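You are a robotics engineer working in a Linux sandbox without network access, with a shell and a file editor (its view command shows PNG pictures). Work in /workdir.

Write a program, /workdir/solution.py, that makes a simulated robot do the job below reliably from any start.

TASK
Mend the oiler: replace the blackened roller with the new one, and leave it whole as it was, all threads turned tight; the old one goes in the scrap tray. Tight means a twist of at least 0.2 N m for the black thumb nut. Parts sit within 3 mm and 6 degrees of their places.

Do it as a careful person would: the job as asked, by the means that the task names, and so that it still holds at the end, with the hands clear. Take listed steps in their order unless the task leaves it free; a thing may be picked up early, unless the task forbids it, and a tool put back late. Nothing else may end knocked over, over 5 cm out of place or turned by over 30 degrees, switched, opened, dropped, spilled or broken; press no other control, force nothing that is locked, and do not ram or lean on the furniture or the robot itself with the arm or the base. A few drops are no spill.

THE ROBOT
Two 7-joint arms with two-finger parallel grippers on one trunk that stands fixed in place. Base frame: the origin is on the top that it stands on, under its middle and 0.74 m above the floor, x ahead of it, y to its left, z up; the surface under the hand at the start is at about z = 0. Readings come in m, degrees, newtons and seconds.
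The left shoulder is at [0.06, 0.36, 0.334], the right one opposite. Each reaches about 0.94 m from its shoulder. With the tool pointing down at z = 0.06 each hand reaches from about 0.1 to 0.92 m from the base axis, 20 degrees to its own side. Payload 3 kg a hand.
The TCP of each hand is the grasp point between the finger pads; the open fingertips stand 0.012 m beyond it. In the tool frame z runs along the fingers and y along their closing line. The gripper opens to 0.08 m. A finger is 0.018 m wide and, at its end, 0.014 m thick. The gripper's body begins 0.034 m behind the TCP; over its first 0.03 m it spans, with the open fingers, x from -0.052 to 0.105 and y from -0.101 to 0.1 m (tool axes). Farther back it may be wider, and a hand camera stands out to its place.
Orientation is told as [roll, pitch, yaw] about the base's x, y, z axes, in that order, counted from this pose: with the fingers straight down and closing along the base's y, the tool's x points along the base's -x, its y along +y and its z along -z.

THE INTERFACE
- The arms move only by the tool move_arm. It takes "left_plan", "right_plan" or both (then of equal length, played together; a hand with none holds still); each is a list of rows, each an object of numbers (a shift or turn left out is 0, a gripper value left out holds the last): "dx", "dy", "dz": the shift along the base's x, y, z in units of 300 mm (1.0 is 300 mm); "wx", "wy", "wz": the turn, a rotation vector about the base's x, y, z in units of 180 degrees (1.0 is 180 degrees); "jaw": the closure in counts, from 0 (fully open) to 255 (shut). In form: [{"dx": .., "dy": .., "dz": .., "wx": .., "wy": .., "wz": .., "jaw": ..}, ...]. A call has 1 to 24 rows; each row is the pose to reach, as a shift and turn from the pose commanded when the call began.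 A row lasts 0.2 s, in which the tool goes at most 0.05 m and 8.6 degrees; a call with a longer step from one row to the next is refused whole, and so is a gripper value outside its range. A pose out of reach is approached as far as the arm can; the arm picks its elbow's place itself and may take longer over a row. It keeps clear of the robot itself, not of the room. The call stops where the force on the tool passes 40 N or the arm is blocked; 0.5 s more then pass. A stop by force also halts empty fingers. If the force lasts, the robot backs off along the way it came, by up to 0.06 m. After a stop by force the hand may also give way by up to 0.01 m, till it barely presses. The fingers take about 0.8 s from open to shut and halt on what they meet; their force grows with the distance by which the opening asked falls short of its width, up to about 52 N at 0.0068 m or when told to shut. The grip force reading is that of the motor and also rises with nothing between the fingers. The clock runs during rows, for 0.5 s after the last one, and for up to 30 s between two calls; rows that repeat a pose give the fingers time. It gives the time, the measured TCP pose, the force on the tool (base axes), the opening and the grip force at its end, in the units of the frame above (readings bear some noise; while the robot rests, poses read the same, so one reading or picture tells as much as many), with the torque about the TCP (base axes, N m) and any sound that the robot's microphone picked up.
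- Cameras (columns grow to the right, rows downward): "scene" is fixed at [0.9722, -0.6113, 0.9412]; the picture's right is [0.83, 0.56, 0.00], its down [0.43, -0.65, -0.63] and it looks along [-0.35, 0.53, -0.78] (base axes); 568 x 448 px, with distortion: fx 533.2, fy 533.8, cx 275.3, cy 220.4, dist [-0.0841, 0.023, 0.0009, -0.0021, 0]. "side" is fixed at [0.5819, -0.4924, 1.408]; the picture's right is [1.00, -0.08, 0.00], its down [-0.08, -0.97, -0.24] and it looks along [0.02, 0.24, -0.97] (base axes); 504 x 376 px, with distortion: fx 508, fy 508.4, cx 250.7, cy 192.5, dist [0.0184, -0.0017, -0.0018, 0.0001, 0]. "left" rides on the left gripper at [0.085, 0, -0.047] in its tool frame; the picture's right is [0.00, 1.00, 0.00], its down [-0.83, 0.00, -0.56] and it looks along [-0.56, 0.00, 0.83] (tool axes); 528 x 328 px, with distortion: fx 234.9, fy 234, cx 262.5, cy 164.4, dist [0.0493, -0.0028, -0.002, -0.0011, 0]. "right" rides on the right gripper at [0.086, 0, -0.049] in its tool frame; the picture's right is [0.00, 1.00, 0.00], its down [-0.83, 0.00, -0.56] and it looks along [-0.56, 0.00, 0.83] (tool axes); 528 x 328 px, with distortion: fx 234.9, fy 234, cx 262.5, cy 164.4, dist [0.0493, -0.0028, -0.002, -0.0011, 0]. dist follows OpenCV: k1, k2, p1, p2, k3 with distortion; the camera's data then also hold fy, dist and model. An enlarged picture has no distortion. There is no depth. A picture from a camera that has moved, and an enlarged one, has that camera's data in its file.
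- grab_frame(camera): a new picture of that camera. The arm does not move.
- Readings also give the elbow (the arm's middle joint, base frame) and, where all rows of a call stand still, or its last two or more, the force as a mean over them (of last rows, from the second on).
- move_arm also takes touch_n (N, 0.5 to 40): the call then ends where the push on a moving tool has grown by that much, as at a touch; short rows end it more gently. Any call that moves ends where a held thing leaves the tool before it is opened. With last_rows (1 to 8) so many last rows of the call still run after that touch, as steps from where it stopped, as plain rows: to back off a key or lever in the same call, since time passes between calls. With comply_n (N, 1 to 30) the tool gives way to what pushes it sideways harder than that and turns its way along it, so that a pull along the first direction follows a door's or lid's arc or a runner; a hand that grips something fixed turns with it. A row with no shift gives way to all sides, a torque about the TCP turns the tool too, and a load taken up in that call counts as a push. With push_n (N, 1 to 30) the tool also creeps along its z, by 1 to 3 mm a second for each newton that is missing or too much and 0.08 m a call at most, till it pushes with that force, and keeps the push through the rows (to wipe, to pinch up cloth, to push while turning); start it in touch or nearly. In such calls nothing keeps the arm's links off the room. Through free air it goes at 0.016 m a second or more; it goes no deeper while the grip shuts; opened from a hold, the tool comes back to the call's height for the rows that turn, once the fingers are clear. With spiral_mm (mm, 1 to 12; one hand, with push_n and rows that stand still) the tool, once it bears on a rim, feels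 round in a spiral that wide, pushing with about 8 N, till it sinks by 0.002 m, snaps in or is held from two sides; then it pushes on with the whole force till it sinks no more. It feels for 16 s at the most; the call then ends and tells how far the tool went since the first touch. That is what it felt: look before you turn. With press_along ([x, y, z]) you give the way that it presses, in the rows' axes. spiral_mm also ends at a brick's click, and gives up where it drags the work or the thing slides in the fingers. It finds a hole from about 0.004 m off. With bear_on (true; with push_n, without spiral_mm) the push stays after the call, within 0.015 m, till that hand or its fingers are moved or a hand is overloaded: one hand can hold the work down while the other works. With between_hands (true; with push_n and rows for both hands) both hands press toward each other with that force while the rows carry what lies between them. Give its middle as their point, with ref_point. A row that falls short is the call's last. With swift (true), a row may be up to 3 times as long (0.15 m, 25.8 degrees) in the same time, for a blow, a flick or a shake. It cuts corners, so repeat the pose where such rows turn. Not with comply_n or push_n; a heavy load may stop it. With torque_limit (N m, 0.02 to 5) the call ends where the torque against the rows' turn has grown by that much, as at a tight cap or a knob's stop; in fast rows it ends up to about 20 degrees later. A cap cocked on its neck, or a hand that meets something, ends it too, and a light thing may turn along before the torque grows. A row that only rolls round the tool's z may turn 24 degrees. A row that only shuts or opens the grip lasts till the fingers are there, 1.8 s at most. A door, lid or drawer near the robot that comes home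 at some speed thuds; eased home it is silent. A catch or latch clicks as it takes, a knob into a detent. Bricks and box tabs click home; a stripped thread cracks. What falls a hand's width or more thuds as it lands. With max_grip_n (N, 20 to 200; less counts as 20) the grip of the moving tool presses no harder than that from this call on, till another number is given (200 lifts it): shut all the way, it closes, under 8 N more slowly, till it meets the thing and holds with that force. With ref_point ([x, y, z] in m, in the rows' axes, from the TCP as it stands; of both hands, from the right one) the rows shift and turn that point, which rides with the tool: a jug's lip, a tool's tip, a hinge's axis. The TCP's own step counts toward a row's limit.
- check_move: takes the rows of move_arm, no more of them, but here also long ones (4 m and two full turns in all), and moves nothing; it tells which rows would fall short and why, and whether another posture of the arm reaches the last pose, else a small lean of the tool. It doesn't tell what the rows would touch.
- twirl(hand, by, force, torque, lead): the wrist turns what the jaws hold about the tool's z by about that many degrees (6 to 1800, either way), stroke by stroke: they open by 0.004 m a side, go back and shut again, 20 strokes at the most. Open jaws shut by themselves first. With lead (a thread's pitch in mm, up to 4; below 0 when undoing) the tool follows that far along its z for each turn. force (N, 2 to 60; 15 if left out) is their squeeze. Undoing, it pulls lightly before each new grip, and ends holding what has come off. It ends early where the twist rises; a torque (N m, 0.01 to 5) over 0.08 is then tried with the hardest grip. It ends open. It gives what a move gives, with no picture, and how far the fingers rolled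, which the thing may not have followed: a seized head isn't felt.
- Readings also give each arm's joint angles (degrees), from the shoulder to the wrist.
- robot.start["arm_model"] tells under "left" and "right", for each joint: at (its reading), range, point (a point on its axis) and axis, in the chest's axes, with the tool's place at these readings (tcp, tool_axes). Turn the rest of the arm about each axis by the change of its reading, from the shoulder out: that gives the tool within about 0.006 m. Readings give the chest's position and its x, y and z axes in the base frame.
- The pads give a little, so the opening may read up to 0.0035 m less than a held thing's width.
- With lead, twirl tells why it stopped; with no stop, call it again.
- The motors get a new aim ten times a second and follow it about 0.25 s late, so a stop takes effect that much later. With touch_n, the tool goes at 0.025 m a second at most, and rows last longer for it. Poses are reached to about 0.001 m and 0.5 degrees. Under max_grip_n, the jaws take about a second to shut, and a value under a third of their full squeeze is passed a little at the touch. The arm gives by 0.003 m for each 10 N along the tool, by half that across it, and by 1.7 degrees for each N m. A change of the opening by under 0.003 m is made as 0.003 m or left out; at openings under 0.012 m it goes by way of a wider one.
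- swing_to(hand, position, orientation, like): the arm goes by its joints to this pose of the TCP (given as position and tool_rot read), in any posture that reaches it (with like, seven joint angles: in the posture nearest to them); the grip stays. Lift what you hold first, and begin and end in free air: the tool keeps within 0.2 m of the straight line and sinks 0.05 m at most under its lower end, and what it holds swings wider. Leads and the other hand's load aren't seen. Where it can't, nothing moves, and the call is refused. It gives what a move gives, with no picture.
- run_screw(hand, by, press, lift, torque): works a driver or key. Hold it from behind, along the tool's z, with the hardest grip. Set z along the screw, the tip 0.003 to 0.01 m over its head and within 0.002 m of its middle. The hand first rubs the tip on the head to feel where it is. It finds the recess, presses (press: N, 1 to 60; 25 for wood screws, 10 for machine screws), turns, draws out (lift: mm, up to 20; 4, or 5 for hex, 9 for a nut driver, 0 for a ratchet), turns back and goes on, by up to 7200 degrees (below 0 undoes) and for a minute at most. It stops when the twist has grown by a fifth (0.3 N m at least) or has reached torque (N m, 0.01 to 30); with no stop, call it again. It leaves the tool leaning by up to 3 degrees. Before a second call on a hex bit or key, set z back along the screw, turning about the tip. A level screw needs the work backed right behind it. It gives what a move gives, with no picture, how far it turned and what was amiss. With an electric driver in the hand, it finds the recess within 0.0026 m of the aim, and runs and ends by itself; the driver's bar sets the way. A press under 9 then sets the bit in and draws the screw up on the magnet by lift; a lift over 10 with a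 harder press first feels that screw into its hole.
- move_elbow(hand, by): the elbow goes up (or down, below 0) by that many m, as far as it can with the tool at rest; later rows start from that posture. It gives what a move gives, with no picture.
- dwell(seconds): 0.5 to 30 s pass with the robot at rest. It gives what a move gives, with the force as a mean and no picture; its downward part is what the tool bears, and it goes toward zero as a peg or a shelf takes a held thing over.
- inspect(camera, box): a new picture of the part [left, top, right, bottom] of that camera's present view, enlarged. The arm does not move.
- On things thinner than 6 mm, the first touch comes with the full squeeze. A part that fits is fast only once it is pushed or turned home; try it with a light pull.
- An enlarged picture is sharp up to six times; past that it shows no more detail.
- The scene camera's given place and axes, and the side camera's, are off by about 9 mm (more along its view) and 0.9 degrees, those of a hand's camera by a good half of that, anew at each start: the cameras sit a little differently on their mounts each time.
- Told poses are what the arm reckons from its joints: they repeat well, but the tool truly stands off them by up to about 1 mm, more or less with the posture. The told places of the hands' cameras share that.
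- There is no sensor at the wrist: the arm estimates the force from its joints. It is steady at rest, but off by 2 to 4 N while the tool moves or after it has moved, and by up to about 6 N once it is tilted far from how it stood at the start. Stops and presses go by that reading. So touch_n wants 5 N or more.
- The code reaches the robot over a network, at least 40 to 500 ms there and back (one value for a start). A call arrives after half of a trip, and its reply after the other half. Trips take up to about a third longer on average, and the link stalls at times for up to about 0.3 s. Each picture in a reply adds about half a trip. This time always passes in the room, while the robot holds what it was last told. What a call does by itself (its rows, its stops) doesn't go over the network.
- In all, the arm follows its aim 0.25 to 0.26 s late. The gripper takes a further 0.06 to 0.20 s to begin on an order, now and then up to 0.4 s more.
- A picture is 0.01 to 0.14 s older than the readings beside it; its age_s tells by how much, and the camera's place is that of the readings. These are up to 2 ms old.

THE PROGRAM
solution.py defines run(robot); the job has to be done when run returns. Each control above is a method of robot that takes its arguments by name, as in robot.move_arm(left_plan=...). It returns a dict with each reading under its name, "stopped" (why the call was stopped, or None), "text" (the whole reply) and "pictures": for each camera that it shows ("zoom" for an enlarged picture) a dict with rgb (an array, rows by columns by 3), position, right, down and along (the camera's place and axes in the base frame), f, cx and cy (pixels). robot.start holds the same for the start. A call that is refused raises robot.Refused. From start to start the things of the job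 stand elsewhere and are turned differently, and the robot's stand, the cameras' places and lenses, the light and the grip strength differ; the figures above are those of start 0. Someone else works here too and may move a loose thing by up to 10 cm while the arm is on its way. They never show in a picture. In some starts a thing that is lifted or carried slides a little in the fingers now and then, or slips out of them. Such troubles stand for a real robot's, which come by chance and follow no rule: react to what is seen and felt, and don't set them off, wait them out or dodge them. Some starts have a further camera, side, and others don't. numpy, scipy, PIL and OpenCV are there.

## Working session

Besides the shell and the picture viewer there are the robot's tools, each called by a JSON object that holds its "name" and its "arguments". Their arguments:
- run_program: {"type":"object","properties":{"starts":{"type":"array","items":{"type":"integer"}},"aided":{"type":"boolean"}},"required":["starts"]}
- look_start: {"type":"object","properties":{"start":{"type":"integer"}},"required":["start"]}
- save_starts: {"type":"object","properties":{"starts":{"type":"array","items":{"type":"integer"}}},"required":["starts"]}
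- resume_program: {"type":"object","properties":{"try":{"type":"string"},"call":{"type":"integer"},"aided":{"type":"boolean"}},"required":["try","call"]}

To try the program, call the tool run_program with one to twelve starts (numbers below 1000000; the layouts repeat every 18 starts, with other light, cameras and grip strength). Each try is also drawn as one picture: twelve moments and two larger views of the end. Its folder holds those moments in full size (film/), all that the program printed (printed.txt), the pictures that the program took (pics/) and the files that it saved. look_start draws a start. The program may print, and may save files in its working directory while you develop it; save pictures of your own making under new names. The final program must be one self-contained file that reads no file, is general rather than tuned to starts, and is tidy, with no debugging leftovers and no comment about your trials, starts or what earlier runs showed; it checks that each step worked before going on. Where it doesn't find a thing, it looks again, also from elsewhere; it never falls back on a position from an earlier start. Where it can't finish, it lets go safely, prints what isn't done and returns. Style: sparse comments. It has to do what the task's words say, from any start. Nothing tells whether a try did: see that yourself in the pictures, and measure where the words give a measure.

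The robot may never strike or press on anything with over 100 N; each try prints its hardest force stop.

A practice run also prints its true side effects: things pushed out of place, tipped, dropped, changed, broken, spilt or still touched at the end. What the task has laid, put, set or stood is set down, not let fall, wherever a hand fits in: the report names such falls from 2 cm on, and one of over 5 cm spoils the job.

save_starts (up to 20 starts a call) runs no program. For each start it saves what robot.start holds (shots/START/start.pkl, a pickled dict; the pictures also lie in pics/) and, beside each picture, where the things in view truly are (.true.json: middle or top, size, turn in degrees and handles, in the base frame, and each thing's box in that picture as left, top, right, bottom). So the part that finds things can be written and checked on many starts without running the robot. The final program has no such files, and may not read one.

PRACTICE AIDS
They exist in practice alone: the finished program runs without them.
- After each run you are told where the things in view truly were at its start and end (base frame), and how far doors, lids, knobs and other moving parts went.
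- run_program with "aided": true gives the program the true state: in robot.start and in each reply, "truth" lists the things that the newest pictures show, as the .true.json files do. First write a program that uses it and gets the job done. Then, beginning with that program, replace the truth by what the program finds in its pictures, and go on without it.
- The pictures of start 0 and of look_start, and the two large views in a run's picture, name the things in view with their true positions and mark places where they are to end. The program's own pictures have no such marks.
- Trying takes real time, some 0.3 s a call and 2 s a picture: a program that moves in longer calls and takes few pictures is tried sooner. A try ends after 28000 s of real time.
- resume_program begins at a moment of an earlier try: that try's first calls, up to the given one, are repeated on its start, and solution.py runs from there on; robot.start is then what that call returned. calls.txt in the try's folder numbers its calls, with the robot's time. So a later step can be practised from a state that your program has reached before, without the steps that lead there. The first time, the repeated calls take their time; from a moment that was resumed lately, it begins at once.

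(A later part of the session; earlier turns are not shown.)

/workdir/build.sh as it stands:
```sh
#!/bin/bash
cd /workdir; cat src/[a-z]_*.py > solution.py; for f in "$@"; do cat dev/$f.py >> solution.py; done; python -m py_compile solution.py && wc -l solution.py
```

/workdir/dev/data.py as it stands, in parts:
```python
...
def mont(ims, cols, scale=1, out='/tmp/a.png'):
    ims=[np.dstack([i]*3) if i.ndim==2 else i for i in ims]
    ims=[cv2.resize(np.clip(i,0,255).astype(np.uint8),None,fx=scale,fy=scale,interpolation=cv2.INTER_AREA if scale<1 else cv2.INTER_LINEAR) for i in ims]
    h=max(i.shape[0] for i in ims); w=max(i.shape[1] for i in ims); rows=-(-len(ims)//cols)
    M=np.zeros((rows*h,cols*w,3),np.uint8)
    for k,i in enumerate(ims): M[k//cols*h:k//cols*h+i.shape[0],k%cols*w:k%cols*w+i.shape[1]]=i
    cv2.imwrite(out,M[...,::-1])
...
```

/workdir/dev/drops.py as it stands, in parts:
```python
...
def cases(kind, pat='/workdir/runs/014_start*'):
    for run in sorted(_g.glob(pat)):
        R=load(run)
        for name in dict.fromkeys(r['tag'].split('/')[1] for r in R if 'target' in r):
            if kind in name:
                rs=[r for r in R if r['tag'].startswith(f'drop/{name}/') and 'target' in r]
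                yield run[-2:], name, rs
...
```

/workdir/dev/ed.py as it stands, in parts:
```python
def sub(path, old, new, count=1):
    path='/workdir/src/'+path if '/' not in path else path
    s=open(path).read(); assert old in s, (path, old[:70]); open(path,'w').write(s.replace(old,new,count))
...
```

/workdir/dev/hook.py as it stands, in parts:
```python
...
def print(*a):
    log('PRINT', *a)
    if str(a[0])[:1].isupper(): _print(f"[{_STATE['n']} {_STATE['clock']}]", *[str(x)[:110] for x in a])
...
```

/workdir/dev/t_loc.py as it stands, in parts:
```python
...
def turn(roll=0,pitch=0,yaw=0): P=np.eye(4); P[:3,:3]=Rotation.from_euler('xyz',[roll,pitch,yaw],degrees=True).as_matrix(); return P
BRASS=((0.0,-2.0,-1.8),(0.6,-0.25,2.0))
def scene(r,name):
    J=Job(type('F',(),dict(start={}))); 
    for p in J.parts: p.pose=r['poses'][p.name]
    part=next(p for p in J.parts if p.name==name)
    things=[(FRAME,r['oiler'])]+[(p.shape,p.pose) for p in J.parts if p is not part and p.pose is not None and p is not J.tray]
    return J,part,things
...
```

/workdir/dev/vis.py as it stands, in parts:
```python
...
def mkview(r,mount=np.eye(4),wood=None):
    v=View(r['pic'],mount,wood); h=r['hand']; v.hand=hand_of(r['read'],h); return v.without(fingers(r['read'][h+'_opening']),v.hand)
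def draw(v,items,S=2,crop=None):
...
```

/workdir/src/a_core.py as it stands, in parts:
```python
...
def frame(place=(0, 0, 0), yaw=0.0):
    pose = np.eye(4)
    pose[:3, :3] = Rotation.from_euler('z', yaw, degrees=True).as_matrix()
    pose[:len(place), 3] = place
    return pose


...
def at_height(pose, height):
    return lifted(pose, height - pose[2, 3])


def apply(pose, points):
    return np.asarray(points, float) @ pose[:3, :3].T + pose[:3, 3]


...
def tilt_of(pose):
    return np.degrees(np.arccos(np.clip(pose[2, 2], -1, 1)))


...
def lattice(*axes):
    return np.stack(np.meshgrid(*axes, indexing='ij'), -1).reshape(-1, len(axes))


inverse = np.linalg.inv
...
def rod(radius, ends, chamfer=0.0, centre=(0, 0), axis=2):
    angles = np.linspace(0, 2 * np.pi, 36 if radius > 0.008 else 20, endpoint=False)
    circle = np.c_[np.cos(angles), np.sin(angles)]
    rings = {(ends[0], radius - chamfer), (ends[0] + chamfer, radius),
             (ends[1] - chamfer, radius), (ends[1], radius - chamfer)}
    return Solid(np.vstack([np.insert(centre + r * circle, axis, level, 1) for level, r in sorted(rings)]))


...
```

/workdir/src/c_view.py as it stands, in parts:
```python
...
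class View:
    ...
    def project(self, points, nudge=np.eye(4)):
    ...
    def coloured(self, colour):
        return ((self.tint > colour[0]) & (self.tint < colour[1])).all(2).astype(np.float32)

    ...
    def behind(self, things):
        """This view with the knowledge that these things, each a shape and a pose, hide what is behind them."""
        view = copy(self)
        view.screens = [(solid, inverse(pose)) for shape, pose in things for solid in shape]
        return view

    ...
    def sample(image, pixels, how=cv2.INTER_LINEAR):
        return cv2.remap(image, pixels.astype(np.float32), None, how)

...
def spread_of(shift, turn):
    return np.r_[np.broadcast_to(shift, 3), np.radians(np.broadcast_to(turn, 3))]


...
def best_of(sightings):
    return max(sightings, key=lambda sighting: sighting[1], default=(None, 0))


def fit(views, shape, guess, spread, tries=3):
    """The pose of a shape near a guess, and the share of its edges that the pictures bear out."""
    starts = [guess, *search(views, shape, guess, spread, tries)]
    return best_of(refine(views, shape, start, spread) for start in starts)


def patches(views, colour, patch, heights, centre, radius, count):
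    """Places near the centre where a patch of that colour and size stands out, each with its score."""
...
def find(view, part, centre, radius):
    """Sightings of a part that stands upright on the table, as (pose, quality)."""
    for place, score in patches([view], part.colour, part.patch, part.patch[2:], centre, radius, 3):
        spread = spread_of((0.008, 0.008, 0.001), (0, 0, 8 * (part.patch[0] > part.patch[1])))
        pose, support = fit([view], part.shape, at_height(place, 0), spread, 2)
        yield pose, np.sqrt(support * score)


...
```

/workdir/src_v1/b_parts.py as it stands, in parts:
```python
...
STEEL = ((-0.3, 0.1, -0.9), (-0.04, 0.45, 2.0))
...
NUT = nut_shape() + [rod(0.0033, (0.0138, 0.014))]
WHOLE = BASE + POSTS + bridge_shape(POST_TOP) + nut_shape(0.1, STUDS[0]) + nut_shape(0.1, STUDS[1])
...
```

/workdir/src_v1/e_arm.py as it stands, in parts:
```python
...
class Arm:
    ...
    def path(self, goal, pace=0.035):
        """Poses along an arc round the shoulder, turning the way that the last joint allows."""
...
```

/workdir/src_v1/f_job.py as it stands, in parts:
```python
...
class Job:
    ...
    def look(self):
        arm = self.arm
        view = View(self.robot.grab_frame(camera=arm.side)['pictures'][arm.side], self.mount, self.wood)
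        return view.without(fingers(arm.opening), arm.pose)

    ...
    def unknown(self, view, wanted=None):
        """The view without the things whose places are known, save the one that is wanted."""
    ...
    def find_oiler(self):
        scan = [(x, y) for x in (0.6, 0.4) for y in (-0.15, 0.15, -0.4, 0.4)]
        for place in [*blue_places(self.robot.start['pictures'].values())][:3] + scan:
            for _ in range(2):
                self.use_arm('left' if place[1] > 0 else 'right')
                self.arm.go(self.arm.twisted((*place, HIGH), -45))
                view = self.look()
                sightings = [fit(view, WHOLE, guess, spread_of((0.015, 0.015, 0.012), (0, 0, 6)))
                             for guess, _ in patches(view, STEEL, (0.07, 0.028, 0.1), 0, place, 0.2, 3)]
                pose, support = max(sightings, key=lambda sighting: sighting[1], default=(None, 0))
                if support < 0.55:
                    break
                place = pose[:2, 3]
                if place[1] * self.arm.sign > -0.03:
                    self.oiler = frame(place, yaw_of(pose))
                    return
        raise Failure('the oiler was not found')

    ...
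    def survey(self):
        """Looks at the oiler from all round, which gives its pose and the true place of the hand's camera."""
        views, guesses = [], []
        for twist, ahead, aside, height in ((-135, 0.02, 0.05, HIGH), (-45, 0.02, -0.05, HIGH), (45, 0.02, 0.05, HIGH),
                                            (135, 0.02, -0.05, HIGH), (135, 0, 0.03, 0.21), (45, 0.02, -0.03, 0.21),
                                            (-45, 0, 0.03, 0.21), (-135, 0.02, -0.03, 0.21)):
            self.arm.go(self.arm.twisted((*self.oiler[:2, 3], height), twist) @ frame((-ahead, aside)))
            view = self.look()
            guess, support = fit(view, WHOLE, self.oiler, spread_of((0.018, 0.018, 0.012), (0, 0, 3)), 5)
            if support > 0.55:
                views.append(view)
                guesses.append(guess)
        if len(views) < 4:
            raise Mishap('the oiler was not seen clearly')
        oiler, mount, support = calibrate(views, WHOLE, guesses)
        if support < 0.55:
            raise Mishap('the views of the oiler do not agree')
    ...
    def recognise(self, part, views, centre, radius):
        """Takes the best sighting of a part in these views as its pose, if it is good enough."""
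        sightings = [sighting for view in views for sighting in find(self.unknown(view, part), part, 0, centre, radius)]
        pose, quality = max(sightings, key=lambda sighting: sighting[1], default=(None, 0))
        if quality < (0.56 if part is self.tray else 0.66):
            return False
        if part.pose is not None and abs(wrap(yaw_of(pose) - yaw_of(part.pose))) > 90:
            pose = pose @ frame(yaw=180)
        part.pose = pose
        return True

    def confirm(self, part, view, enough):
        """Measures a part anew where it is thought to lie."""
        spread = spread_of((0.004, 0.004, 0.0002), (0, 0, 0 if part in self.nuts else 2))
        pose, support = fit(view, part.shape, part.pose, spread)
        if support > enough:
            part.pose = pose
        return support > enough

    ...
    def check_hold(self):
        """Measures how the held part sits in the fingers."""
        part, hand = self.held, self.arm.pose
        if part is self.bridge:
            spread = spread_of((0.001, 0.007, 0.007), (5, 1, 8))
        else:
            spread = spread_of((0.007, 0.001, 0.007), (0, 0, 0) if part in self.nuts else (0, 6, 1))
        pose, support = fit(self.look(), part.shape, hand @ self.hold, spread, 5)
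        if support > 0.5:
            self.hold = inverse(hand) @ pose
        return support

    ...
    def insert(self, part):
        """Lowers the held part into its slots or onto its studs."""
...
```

```bash
cd /workdir; cat dev/hook.py dev/inject.py dev/ed.py dev/sum.sh dev/show.py dev/drops.py dev/t_loc.py dev/x_drops.py dev/vis.py dev/data.py; nproc; free -g; ls runs runs/014* | head -60
```

```text
# ======== development hook
import pickle as _pk, traceback as _tb, sys as _sys
_print = print
_REC = []
_STATE = dict(n=0, clock=0, truth={}, last=None)
def log(*a):
    with open('log.txt', 'a') as f: _print(*a, file=f)
def print(*a):
    log('PRINT', *a)
    if str(a[0])[:1].isupper(): _print(f"[{_STATE['n']} {_STATE['clock']}]", *[str(x)[:110] for x in a])
def _fmt(P): return np.r_[P[:3,3]*1000, Rotation.from_matrix(P[:3,:3]).as_euler('xyz',degrees=True)].round(1).tolist()
def _where():
    return '>'.join(f.name for f in _tb.extract_stack()[:-2] if f.name in Job.__dict__ or f.name in Arm.__dict__).replace('work>','').replace('>play','')
class _Proxy:
    def __init__(s, robot): s.r = robot; s.start = robot.start; s.Refused = robot.Refused
    def __getattr__(s, name):
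        def call(**kw):
            r = getattr(s.r, name)(**kw); _STATE['n'] += 1; _STATE['clock'] = r.get('clock') or _STATE['clock']
            h = kw.get('camera') or ('left' if 'left_plan' in kw else 'right' if 'right_plan' in kw else _STATE['last']); _STATE['last'] = h
            extra = [l[:150] for l in r['text'].split('\n') if any(w in l.lower() for w in ('sound', 'heard', 'short', 'microph'))]
            if name == 'grab_frame': log(_STATE['n'], 'LOOK', _where())
            else: log(_STATE['n'], r.get('clock'), _where(), r.get(h+'_position'), r.get(h+'_tool_rot'), 'F', r.get(h+'_ft_force'), 'Tz', r.get(h+'_ft_torque',[0]*3)[2], 'op', r.get(h+'_opening'), r.get(h+'_finger_force'), 'J', [round(x) for x in r.get(h+'_joint angles',[])], ('STOP ' + r['stopped'][:120]) if r['stopped'] else '', *extra)
            if name == 'grab_frame':
                pic = dict(r['pictures'][h]); pic['png'] = cv2.imencode('.png', np.ascontiguousarray(pic.pop('rgb')))[1]
                J = _STATE['job']
                _REC.append(dict(n=_STATE['n'], tag=_where(), pic=pic, truth=r.get('truth'), hand=h, read={k: v for k, v in J.arm.reading.items() if k.startswith(h)}, mount=J.mount, wood=J.wood, oiler=J.oiler, held=J.held and J.held.name, hold=J.hold, poses={p.name: p.pose for p in J.parts}))
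                for t in r.get('truth') or []:
                    if 'centre' in t and 'nut' not in t['name']:
                        old = _STATE['truth'].get(t['name']); _STATE['truth'][t['name']] = t
                        if old and norm(np.subtract(old['centre'], t['centre'])) > 0.004 and any(w in t['name'] for w in ('tray', 'rest', 'leaflet')): log('   MOVED', t['name'], old['centre'], t['centre'])
                _STATE['now'] = r.get('truth') or []
            return r
        return call
def _err(part, pose):
    key = {'yellow roller': 'yellow upper', 'wick bar': 'wick'}.get(part.name, 'nut' if 'nut' in part.name else part.name)
    ts = [t for t in _STATE.get('now', []) if key in t['name'] and 'centre' in t]
    if not ts or pose is None: return None
    t = min(ts, key=lambda t: norm(np.subtract(t['centre'][:2], pose[:2,3])))
    c = apply(pose, (0, 0, t['size'][2]/2))
    return 'err', ((c - t['centre']) @ pose[:3,:3] * 1000).round(1).tolist(), round(float(wrap(yaw_of(pose)-t['yaw'], 180)), 1), 'true', t['centre'], t['tilt']
_fit = fit
def fit(view, shape, guess, spread, tries=3):
    p, q = _fit(view, shape, guess, spread, tries)
    if _sys._getframe(1).f_code.co_name not in ('find', '<listcomp>'):
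        part = _sys._getframe(1).f_locals.get('part')
        log('   FIT', _sys._getframe(1).f_code.co_name, part and part.name, round(q, 2), 'delta', _fmt(inverse(guess) @ p), *(isinstance(part, Part) and _err(part, p) or ()))
    return p, q
_find = find
def find(view, part, *a):
    out = list(_find(view, part, *a))
    log('   FIND', part.name, [(_fmt(p)[:3], round(float(q), 2)) for p, q in out], *(out and _err(part, max(out, key=lambda x: x[1])[0]) or ()))
    return out
_calibrate = calibrate
def calibrate(*a):
    o = _calibrate(*a); log('   CAL', _fmt(o[0]), _fmt(o[1]), round(o[2], 2)); return o
_init = Job.__init__
def _init2(s, robot): _init(s, robot); _STATE['job'] = s
Job.__init__ = _init2
_run = run
def run(robot):
    try: _run(_Proxy(robot))
    except Exception: _print(_tb.format_exc()[-500:]); log(_tb.format_exc())
    finally:
        _pk.dump(_REC, open('rec.pkl', 'wb')); _print('end', _STATE['n'], _STATE['clock'])
_move = Job.move
def _dump(s, name):
    d = {k: v for k, v in s.__dict__.items() if k in ('oiler', 'wood', 'mount', 'snags', 'hold')}
    _pk.dump(dict(d=d, side=s.arm.side, held=s.held and s.held.name, height=s.table.height.astype(np.float16), parts={p.name: (p.pose, p.seat) for p in s.parts}), open(name, 'wb'))
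def _move2(s, part, deliver):
    k = [(p, d.__name__) for p, d in s.steps()].index((part, deliver.__name__))
    log('STEP', k, part.name, deliver.__name__, 'call', _STATE['n']); _dump(s, f'state{k}.pkl')
    try: return _move(s, part, deliver)
    except Failure: _dump(s, 'stateF.pkl'); raise
Job.move = _move2
def _load(s, path):
    S = _pk.load(open(path, 'rb')); s.__dict__.update(S['d']); s.arm = s.arms[S['side']]; s.table = Table(s.oiler[:2, 3])
    h = S['height'].astype(float); s.table.height = np.where(h > 0.2, Table.TALL, np.where(h > 0, Table.CLUTTER, 0))
    for p in s.parts:
        p.pose, p.seat = S['parts'][p.name]
        if p.name == S['held']: s.held = p
# ======== drop injection
_play = Arm.play
_DROP = dict(left=None)
def _play2(s, rows, **o):
    J = _STATE['job']
    if _DROP['left'] is not None and J.held is not None and 'dx' in rows[0] and 'touch_n' not in o:
        pts = np.array([[0, 0, 0]] + [[r.get(k, 0) * 0.3 for k in ('dx', 'dy', 'dz')] for r in rows])
        L = np.cumsum(norm(np.diff(pts, axis=0), axis=1))
        if L[-1] > _DROP['left']:
            k = int(np.argmax(L > _DROP['left'])); _DROP['left'] = None
            rows = [dict(r, **(s.jaw(J.held.width + 0.008) if i >= k else {})) for i, r in enumerate(rows[:k + 4])]
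            _play(s, rows, **o); _play(s, [s.row()] * 3); s.grip(0); log('DROPPED', J.held.name, 'row', k)
            raise Mishap('the held thing left the tool (injected)')
        _DROP['left'] -= L[-1]
    return _play(s, rows, **o)
Arm.play = _play2
def sub(path, old, new, count=1):
    path='/workdir/src/'+path if '/' not in path else path
    s=open(path).read(); assert old in s, (path, old[:70]); open(path,'w').write(s.replace(old,new,count))
def between(path, a, b, new):
    path='/workdir/src/'+path if '/' not in path else path
    s=open(path).read(); i=s.index(a); j=s.index(b,i) if b else len(s); open(path,'w').write(s[:i]+new+s[j:])
J,A,T,V,P,C='f_job.py','e_arm.py','d_table.py','c_view.py','b_parts.py','a_core.py'
#!/bin/bash
grep -E "FIT|FIND|CAL|MOVED|PRINT|STOP|sound|heard" $1/log.txt | grep -v "FIT survey" | sed -E 's/ (J|F) \[[^]]*\]//g; s/np.float64//g' | cut -c1-${2:-190}
import sys, pickle, cv2, numpy as np
R=pickle.load(open(sys.argv[1]+'/rec.pkl','rb'))
ns=[int(a) for a in sys.argv[2:]]
ims=[]
for r in R:
    if r['n'] in ns:
        im=cv2.imdecode(r['pic']['png'],1)[...,::-1].copy()
        cv2.putText(im,f"{r['n']} {r['tag'][-30:]}",(4,14),0,0.45,(0,0,255),1); ims.append(im)
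while len(ims)%3 and len(ims)>3: ims.append(np.zeros_like(ims[0]))
rows=[np.hstack(ims[i:i+3]) for i in range(0,len(ims),3)]
cv2.imwrite('/tmp/a.png',np.vstack(rows))
import sys; sys.path.insert(0,'/workdir/dev')
from vis import *
def load(run):
    R=pickle.load(open(run+'/rec.pkl','rb'))
    for r in R: r['pic']['rgb']=cv2.imdecode(r['pic']['png'],1)
    return R
def cases(kind, pat='/workdir/runs/014_start*'):
    for run in sorted(_g.glob(pat)):
        R=load(run)
        for name in dict.fromkeys(r['tag'].split('/')[1] for r in R if 'target' in r):
            if kind in name:
                rs=[r for r in R if r['tag'].startswith(f'drop/{name}/') and 'target' in r]
                yield run[-2:], name, rs
import glob as _g
if __name__=='__main__':
    ims=[]; W=int(sys.argv[2]); S=float(sys.argv[3]); idx=list(map(int,sys.argv[4].split(',')))
    for s,name,rs in cases(sys.argv[1]):
        t=rs[0]['target']
        for r in [rs[i] for i in idx if i<len(rs)]:
            v=mkview(r,r['mount'],r['wood']); c=v.project(np.array(t['centre']))
            im=cv2.resize(cv2.getRectSubPix(r['pic']['rgb'],(W,W),tuple(map(float,c))),None,fx=S,fy=S,interpolation=cv2.INTER_CUBIC)
            im=(255*(im/255.)**0.75).astype(np.uint8)
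            cv2.putText(im,f"{s} t{t['tilt']}",(2,12),0,0.45,(0,255,0),1); ims.append(im)
    mont(ims,int(sys.argv[5]))
import sys,time; sys.path.insert(0,'/workdir/dev')
from drops import *
def turn(roll=0,pitch=0,yaw=0): P=np.eye(4); P[:3,:3]=Rotation.from_euler('xyz',[roll,pitch,yaw],degrees=True).as_matrix(); return P
BRASS=((0.0,-2.0,-1.8),(0.6,-0.25,2.0))
def scene(r,name):
    J=Job(type('F',(),dict(start={}))); 
    for p in J.parts: p.pose=r['poses'][p.name]
    part=next(p for p in J.parts if p.name==name)
    things=[(FRAME,r['oiler'])]+[(p.shape,p.pose) for p in J.parts if p is not part and p.pose is not None and p is not J.tray]
    return J,part,things
if __name__=='__main__':
  for s,name,rs in cases(sys.argv[1]):
    t=rs[0]['target']; J,part,things=scene(rs[0],name)
    col,patch=(BRASS,(0.014,0.014,0.03)) if name=='bridge' else (part.colour,part.patch)
    out=f"{s} {name[:6]} t{t['tilt']:3d} z{t['centre'][2]*1000:3.0f} "
    for sub,c,rad in ((rs[:4],rs[0]['oiler'][:2,3],0.3),(rs[4:],np.array(t['centre'][:2])+0.01,0.08)):
        if not sub: continue
        V=[mkview(r,r['mount'],r['wood']) for r in sub]; t0=time.time()
        P=list(patches(V,col,patch,np.arange(0.01,0.135,0.01),c,rad,5))
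        out+=' | '+' '.join(f"{q:.2f}:{norm(p[:2,3]-t['centre'][:2])*1000:.0f}/{(p[2,3]-t['centre'][2])*1000:.0f}" for p,q in P)
    print(out,round(time.time()-t0,1))
def _work(s):
    s.find_oiler(); s.survey()
    rng = np.random.default_rng(int(abs(s.mount[0, 3]) * 1e7))
    for part in (*s.nuts, s.bridge, s.wick, s.upper, s.old):
        L = _DROP['left'] = rng.uniform(0.03, 0.11) + (0.04 if part.shape is ROLLER else 0.02 if part is s.wick else 0)
        try:
            s.unscrew(part) if part in s.nuts else s.take(part, False)
            s.arm.go(at_height(s.arm.twisted(s.oiler[:3, 3] + (rng.uniform(-0.1, 0.1), 0.2 * s.arm.sign, 0), s.arm.twist(s.arm.pose)), CARRY))
        except Mishap as m:
            if 'left the tool' not in str(m): _print('X', part.name, str(m)[:60]); return
        s.held = None; s.arm.grip(0.08); s.arm.rise(HIGH)
        key = {'yellow roller': 'yellow upper', 'wick bar': 'wick'}.get(part.name, 'nut' if 'nut' in part.name else part.name)
        seen = []
        for height in (HIGH, 0.21):
            centre = s.oiler[:2, 3] if height == HIGH else np.array(t['centre'][:2])
            out = centre - s.arm.shoulder[:2]; centre = s.arm.shoulder[:2] + out * np.clip(norm(out), 0.34, 0.74) / norm(out)
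            if height < HIGH and s.table.distance_to_tall([centre])[0] < 0.08: break
            for twist in (135, 45, -45, -135)[::1 if height == HIGH else -1]:
                s.arm.go(s.arm.twisted((*centre, height), twist)); s.look(); _REC[-1]['tag'] = f'drop/{part.name}/{height}'
                seen += [t for t in _STATE['now'] if key in t['name'] and 'centre' in t]
            known = [q.pose[:2, 3] for q in s.nuts if q is not part] if part in s.nuts else []
            seen = [t for t in seen if all(norm(k - t['centre'][:2]) > 0.006 for k in known)]
            if not seen: _print('X', part.name, 'unseen'); return
            t = seen[-1]
        rel = apply(inverse(s.oiler), t['centre']) * 1000
        log('DROP', part.name, round(L * 1000), rel.round().astype(int).tolist(), 'yaw', round(wrap(t['yaw'] - yaw_of(s.oiler))), 'tilt', t['tilt'], t.get('foot_top_z'))
        for r in _REC:
            if r['tag'].startswith(f'drop/{part.name}/'): r['target'] = t
        part.pose = frame(t['centre'][:2], t['yaw'])
        if abs(rel[0]) < 80 and abs(rel[1]) < 40 and rel[2] > 25:
            if part in s.nuts or part is s.bridge or abs(rel[2] - part.seat[2, 3] * 1000) < 20:
                part.pose = frame(t['centre'][:2] + [t['centre'][2] - t['size'][2] / 2], t['yaw'])
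                if part is s.bridge: part.pose = frame(t['centre'][:2] + [part.pose[2, 3]], yaw_of(s.oiler))
                try:
                    s.take(part, False); s.park(part)
                except (Mishap, Failure) as m: _print('X', part.name, str(m)[:60]); return
            else: return
Job.work = _work
import sys; sys.path.insert(0,'/workdir/dev')
from data import *
import glob as _g
for _f in sorted(_g.glob('/workdir/src/[a-z]_*.py')): exec(compile(open(_f).read(),_f,'exec'))
def hand_of(read,h):
    P=frame(read[h+'_position']); P[:3,:3]=Rotation.from_euler('xyz',read[h+'_tool_rot'],degrees=True).as_matrix(); return P
def mkview(r,mount=np.eye(4),wood=None):
    v=View(r['pic'],mount,wood); h=r['hand']; v.hand=hand_of(r['read'],h); return v.without(fingers(r['read'][h+'_opening']),v.hand)
def draw(v,items,S=2,crop=None):
    im=cv2.resize(v.rgb*(0.6+0.4*v.usable[...,None]),None,fx=S,fy=S,interpolation=cv2.INTER_CUBIC).clip(0,255).astype(np.uint8); allp=[]
    for shape,pose in items:
        p,_=contour(shape,apply(inverse(pose),v.pose[:3,3]),1); q=((v.project(apply(pose,p))+0.5)*S-0.5).round().astype(int); allp.append(q)
        for u,w in q:
            if 0<=u<im.shape[1] and 0<=w<im.shape[0]: im[w,u]=(0,255,0); im[w,max(u-1,0)]=(0,255,0)
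    if crop:
        c=np.vstack(allp); c=(c.min(0).clip(0)+np.minimum(c.max(0),im.shape[1::-1]))//2; x=int(np.clip(c[0]-crop[0]//2,0,max(0,im.shape[1]-crop[0]))); y=int(np.clip(c[1]-crop[1]//2,0,max(0,im.shape[0]-crop[1])))
        im=im[y:y+crop[1],x:x+crop[0]]
    return im
def true_of(R,name):
    return next(t for r in R for t in r['truth'] if t['name']==name and 'centre' in t)
def fmt(P): return np.r_[P[:3,3]*1000,Rotation.from_matrix(P[:3,:3]).as_euler('xyz',degrees=True)].round(2).tolist()
import pickle, glob, numpy as np, cv2
def rec(s):
    return pickle.load(open(glob.glob(f'/workdir/runs/0[01][09]_start{s}/rec.pkl')[0],'rb'))
def start(s): return pickle.load(open(f'/workdir/shots/{s}/start.pkl','rb'))
def mont(ims, cols, scale=1, out='/tmp/a.png'):
    ims=[np.dstack([i]*3) if i.ndim==2 else i for i in ims]
    ims=[cv2.resize(np.clip(i,0,255).astype(np.uint8),None,fx=scale,fy=scale,interpolation=cv2.INTER_AREA if scale<1 else cv2.INTER_LINEAR) for i in ims]
    h=max(i.shape[0] for i in ims); w=max(i.shape[1] for i in ims); rows=-(-len(ims)//cols)
    M=np.zeros((rows*h,cols*w,3),np.uint8)
    for k,i in enumerate(ims): M[k//cols*h:k//cols*h+i.shape[0],k%cols*w:k%cols*w+i.shape[1]]=i
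    cv2.imwrite(out,M[...,::-1])
ALL=list(range(18))+[19,21]
2
               total        used        free      shared  buff/cache   available
Mem:               3           0           3           0           0           3
Swap:              0           0           0
runs:
002_start0
003_start0
004_start0
005_start0
006_start0
007_start0
008_start0
009_start0
009_start1
009_start2
009_start3
009_start4
009_start5
009_start6
009_start7
009_start8
010_start10
010_start11
010_start12
010_start13
010_start14
010_start15
010_start16
010_start17
010_start19
010_start21
010_start9
011_start0
011_start3
011_start7
012_start0
012_start3
013_start20
013_start22
013_start24
013_start25
013_start26
013_start27
013_start29
013_start30
013_start31
013_start32
013_start33
013_start37
014_start38
014_start39
014_start40
014_start41
014_start42
014_start43
014_start44
014_start45
014_start46
014_start47
014_start50
014_start55

runs/014_start38:
calls.txt
```

View /workdir/start0/pics/000_scene.png

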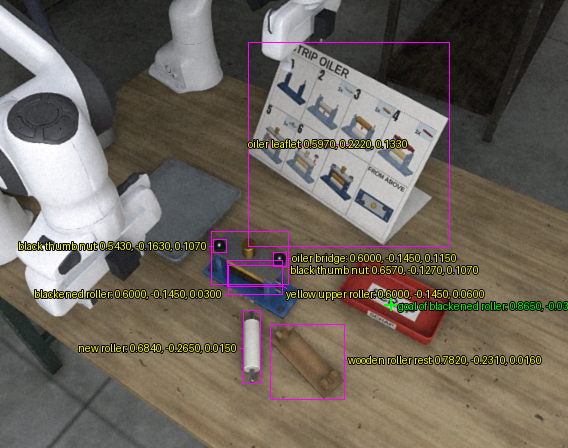

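```bash
cd /workdir; python - <<'E'
import sys; sys.path.insert(0,'dev')
from ed import *
sub(J,"""                sightings = [fit(view, WHOLE, guess, spread_of((0.015, 0.015, 0.012), (0, 0, 6)))
                             for guess, _ in patches(view, STEEL, (0.07, 0.028, 0.1), 0, place, 0.2, 3)]
                pose, support = max(sightings, key=lambda sighting: sighting[1], default=(None, 0))
""","""                pose, support = best_of(
                    fit([view], WHOLE, at_height(guess, 0), spread_of((0.015, 0.015, 0.012), (0, 0, 6)))
                    for guess, _ in patches([view], STEEL, (0.07, 0.028), [0.1], place, 0.2, 3))
""")
sub(J,"fit(view, WHOLE, self.oiler","fit([view], WHOLE, self.oiler")
sub(J,"""        sightings = [sighting for view in views for sighting in find(self.unknown(view, part), part, 0, centre, radius)]
        pose, quality = max(sightings, key=lambda sighting: sighting[1], default=(None, 0))
""","""        pose, quality = best_of(seen for view in views for seen in find(self.unknown(view, part), part, centre, radius))
""")
sub(J,"fit(view, part.shape","fit([view], part.shape",9)
sub(J,"fit(self.look(),","fit([self.look()],",9)
E
grep -n "fit(" src/f_job.py; ./build.sh
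cat > dev/t_six.py <<'E'
import sys,time; sys.path.insert(0,'/workdir/dev')
from t_loc import *
NUT2=NUT+[rod(0.007,(0,0.004))]
def attitudes(rolls,pitches,yaws): return [turn(*a) for a in lattice(rolls,pitches,yaws)]
def six(V,shape,colours,anchor,place,atts,keep=10):
    pts=np.vstack([ (s.samples[::5,:3]-s.corners.mean(0))*0.8+s.corners.mean(0) for s in shape])
    masks=[cv2.GaussianBlur(np.max([v.coloured(c) for c in colours],0),(0,0),1.5) for v in V]
    G=[place@a@frame(-np.array(anchor)) for a in atts]
    P=np.array([apply(g,pts) for g in G])
    sc=np.mean([v.sample(m,v.project(P)).mean(1) for v,m in zip(V,masks)],0)
    out=[]
    for k in np.argsort(-sc)[:keep]:
        sh=[s for s in shape]
        p,q=fit(V,shape,G[k],spread_of((0.005,0.005,0.006),(15,10,10)),1)
        out.append((p,q,sc[k]))
    return sorted(out,key=lambda o:-o[1])
if __name__=='__main__':
  ims=[]
  for s,name,rs in cases(sys.argv[1]):
    t=rs[0]['target']; J,part,things=scene(rs[0],name)
    if len(rs)<8: continue
    col,patch=(BRASS,(0.014,0.014,0.03)) if name=='bridge' else (part.colour,part.patch)
    V=[mkview(r,r['mount'],r['wood']).behind(things) for r in rs[4:]]; t0=time.time()
    P=list(patches(V,col,patch,np.arange(0.005,0.135,0.005),np.array(t['centre'][:2])+0.01,0.04,1))
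    if not P: print(s,name,'none'); continue
    shape=NUT2 if 'nut' in name else part.shape
    if 'nut' in name: A=[turn()]+attitudes([0],[30,60,90,120,150],range(0,360,45))+[turn(180)]; anchor=(0,0,0.009); keep=42
    elif name=='bridge': A=attitudes(range(-120,121,20),(-30,-15,0,15,30),range(0,180,12)); anchor=(0,0,0.032); keep=12
    elif 'wick' in name: A=attitudes(range(0,360,30),(-20,-10,0,10,20),[0]); anchor=(0,0,0.009); keep=24
    else: A=attitudes([0],range(-40,41,10),[0]); anchor=(0,0,0.015); keep=4
    O=six(V,shape,[col,part.colour],anchor,P[0][0],A,keep)
    p=O[0][0]; c=apply(p,(0,0,t['size'][2]/2))
    other=[o for o in O if tilt_of(inverse(p)@o[0])>35]
    print(f"{s} {name[:6]} t{t['tilt']:3d} z{t['centre'][2]*1000:3.0f} -> tilt {tilt_of(p):3.0f} q {O[0][1]:.2f} err {((c-t['centre'])*1000).round(1)} next", other and f"{tilt_of(other[0][0]):.0f} {other[0][1]:.2f}", round(time.time()-t0,1),flush=True)
    ims+=[draw(v,[(shape,p)],*((4,(160,160)) if 'nut' in name else (1.6,(260,220)))) for v in V[:2]]
  mont(ims,8 if 'nut' in sys.argv[1] else 6,out=f'/tmp/{sys.argv[1]}.png')
E
(OMP_NUM_THREADS=1 python dev/t_six.py nut > /tmp/nut.txt 2>&1 &) ; OMP_NUM_THREADS=1 python dev/t_six.py bridge; OMP_NUM_THREADS=1 python dev/t_six.py wick;  OMP_NUM_THREADS=1 python dev/t_six.py roller; cat /tmp/nut.txt
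```

```text
51:                    fit([view], WHOLE, at_height(guess, 0), spread_of((0.015, 0.015, 0.012), (0, 0, 6)))
78:            guess, support = fit([view], WHOLE, self.oiler, spread_of((0.018, 0.018, 0.012), (0, 0, 3)), 5)
114:        pose, support = fit([view], part.shape, part.pose, spread)
143:        pose, support = fit([self.look()], part.shape, hand @ self.hold, spread, 5)
344:        print('scrap', fit([view], part.shape, part.pose, spread_of((0.008, 0.008, 0.002), (0, 0, 5)))[1])
369:            print('seated', fit([view], part.shape, part.seat, spread_of((0.003, 0.003, 0.003), (0, 2, 2)))[1])
404:        print('nut', fit([self.look()], nut.shape, nut.seat, spread_of((0.001, 0.001, 0.006), 0))[1])
1031 solution.py
38 bridge t112 z 20 -> tilt 113 q 0.65 err [ 1.4 -0.5  0.6] next [] 4.3
40 bridge t  7 z 31 -> tilt   7 q 0.78 err [1.3 0.3 0.4] next [] 4.9
41 bridge t  8 z 34 -> tilt   8 q 0.78 err [ 0.4  0.1 -0.1] next [] 4.7
42 bridge t  0 z115 -> tilt   0 q 0.72 err [-0.   0.3 -0.1] next [] 4.4
44 bridge t 31 z 44 -> tilt  32 q 0.69 err [-0.2  0.   0.3] next [] 4.9
46 bridge t  0 z 23 -> tilt   0 q 0.77 err [ 0.4 -0.5  0.6] next [] 4.6
38 wick b t  0 z 82 -> tilt   1 q 0.76 err [ 0.7 -0.2  0.5] next 177 0.57 8.7
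39 wick b t 90 z 97 -> tilt  92 q 0.48 err [15.9 -1.8  0.2] next 75 0.39 8.6
40 wick b t 10 z 90 -> tilt  10 q 0.77 err [ 1.   1.1 -0.7] next 170 0.58 10.5
41 wick b t  0 z 82 -> tilt   3 q 0.79 err [ 0.2  0.1 -0. ] next 176 0.58 8.3
42 wick b t 90 z 12 -> tilt  90 q 0.69 err [ 0.1  0.4 -1. ] next 103 0.60 8.5
46 wick b t180 z  8 -> tilt   3 q 0.50 err [19.4  1.  -2.8] next 43 0.41 8.0
38 yellow t180 z 15 -> tilt  21 q 0.76 err [-0.  -0.2  0.5] next 27 0.46 1.8
38 blacke t  0 z 30 -> tilt   9 q 0.52 err [21.6 -0.3 -0.6] next [] 1.3
40 yellow t  0 z 60 -> tilt   2 q 0.79 err [ 1.2  1.  -1.3] next [] 1.5
40 blacke t  0 z 30 -> tilt  12 q 0.51 err [35.5  0.7 -1.3] next [] 1.5
41 yellow t  3 z 60 -> tilt  19 q 0.67 err [-0.4  0.5 -1.7] next 43 0.43 1.6
41 blacke t  0 z 30 -> tilt  21 q 0.51 err [29.8  0.1 -1.9] next [] 1.7
42 yellow t  8 z 60 -> tilt  40 q 0.85 err [ 0.4  0.9 -1. ] next 2 0.85 1.4
42 blacke t 26 z 30 -> tilt   9 q 0.54 err [21.2  0.1 -1.1] next 38 0.39 1.6
46 yellow t 22 z 77 -> tilt  26 q 0.77 err [ 1.  -0.5  0.5] next 32 0.56 1.6
38 first  t  0 z  7 -> tilt   8 q 0.83 err [-0.2  0.7 -0.3] next 42 0.62 9.4
38 second t180 z  7 -> tilt   6 q 0.83 err [ 0.8 -0.2 -3.9] next 176 0.75 8.1
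39 first  t180 z107 -> tilt 179 q 0.75 err [ 0.7  0.5 -0.4] next 1 0.75 8.3
39 second t  0 z  7 -> tilt   5 q 0.81 err [ 1.2 -0.4 -0.8] next 33 0.64 7.2
40 first  t  0 z  7 -> tilt   4 q 0.83 err [ 0.9  0.8 -0.5] next 49 0.62 8.3
40 second t 90 z 13 -> tilt  91 q 0.75 err [ 1.5  1.2 -1.1] next 87 0.64 8.1
41 first  t  0 z  7 -> tilt   9 q 0.81 err [-0.6  1.2 -0.6] next 29 0.63 8.7
41 second t180 z107 -> tilt   0 q 0.76 err [-0.1  0.2 -4. ] next 179 0.74 8.3
42 first  t 90 z 13 -> tilt  90 q 0.79 err [ 0.4  0.5 -0.7] next 86 0.66 8.9
42 second t  0 z107 -> tilt   1 q 0.85 err [ 0.3  0.8 -0.3] next 179 0.58 8.6
44 first  t  0 z  7 -> tilt   6 q 0.75 err [ 0.1  0.8 -0.2] next 44 0.58 9.2
```

```bash
cd /workdir; cat /tmp/nut.txt | tail -8; python - <<'E'
import cv2,numpy as np
ims=[cv2.imread(f'/tmp/{k}.png') for k in ('wick','nut')]
w=max(i.shape[1] for i in ims)
cv2.imwrite('/tmp/a.png',np.vstack([np.pad(i,((0,0),(0,w-i.shape[1]),(0,0))) for i in ims]))
E
```

```text
42 first  t 90 z 13 -> tilt  90 q 0.79 err [ 0.4  0.5 -0.7] next 86 0.66 8.9
42 second t  0 z107 -> tilt   1 q 0.85 err [ 0.3  0.8 -0.3] next 179 0.58 8.6
44 first  t  0 z  7 -> tilt   6 q 0.75 err [ 0.1  0.8 -0.2] next 44 0.58 9.2
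44 second t  0 z113 -> tilt   1 q 0.77 err [ 0.4 -0.1 -0.3] next 44 0.55 9.4
46 first  t 90 z 13 -> tilt  90 q 0.65 err [-0.1 -1.  -0.2] next 88 0.64 8.0
46 second t  0 z107 -> tilt   1 q 0.77 err [0.7 0.2 0.7] next 46 0.54 8.4
55 first  t  0 z107 -> tilt   1 q 0.88 err [-0.5  0.7 -0.1] next 179 0.59 8.5
55 second t  0 z113 -> tilt   0 q 0.87 err [-0.9  0.4  0.3] next 180 0.60 8.2
```

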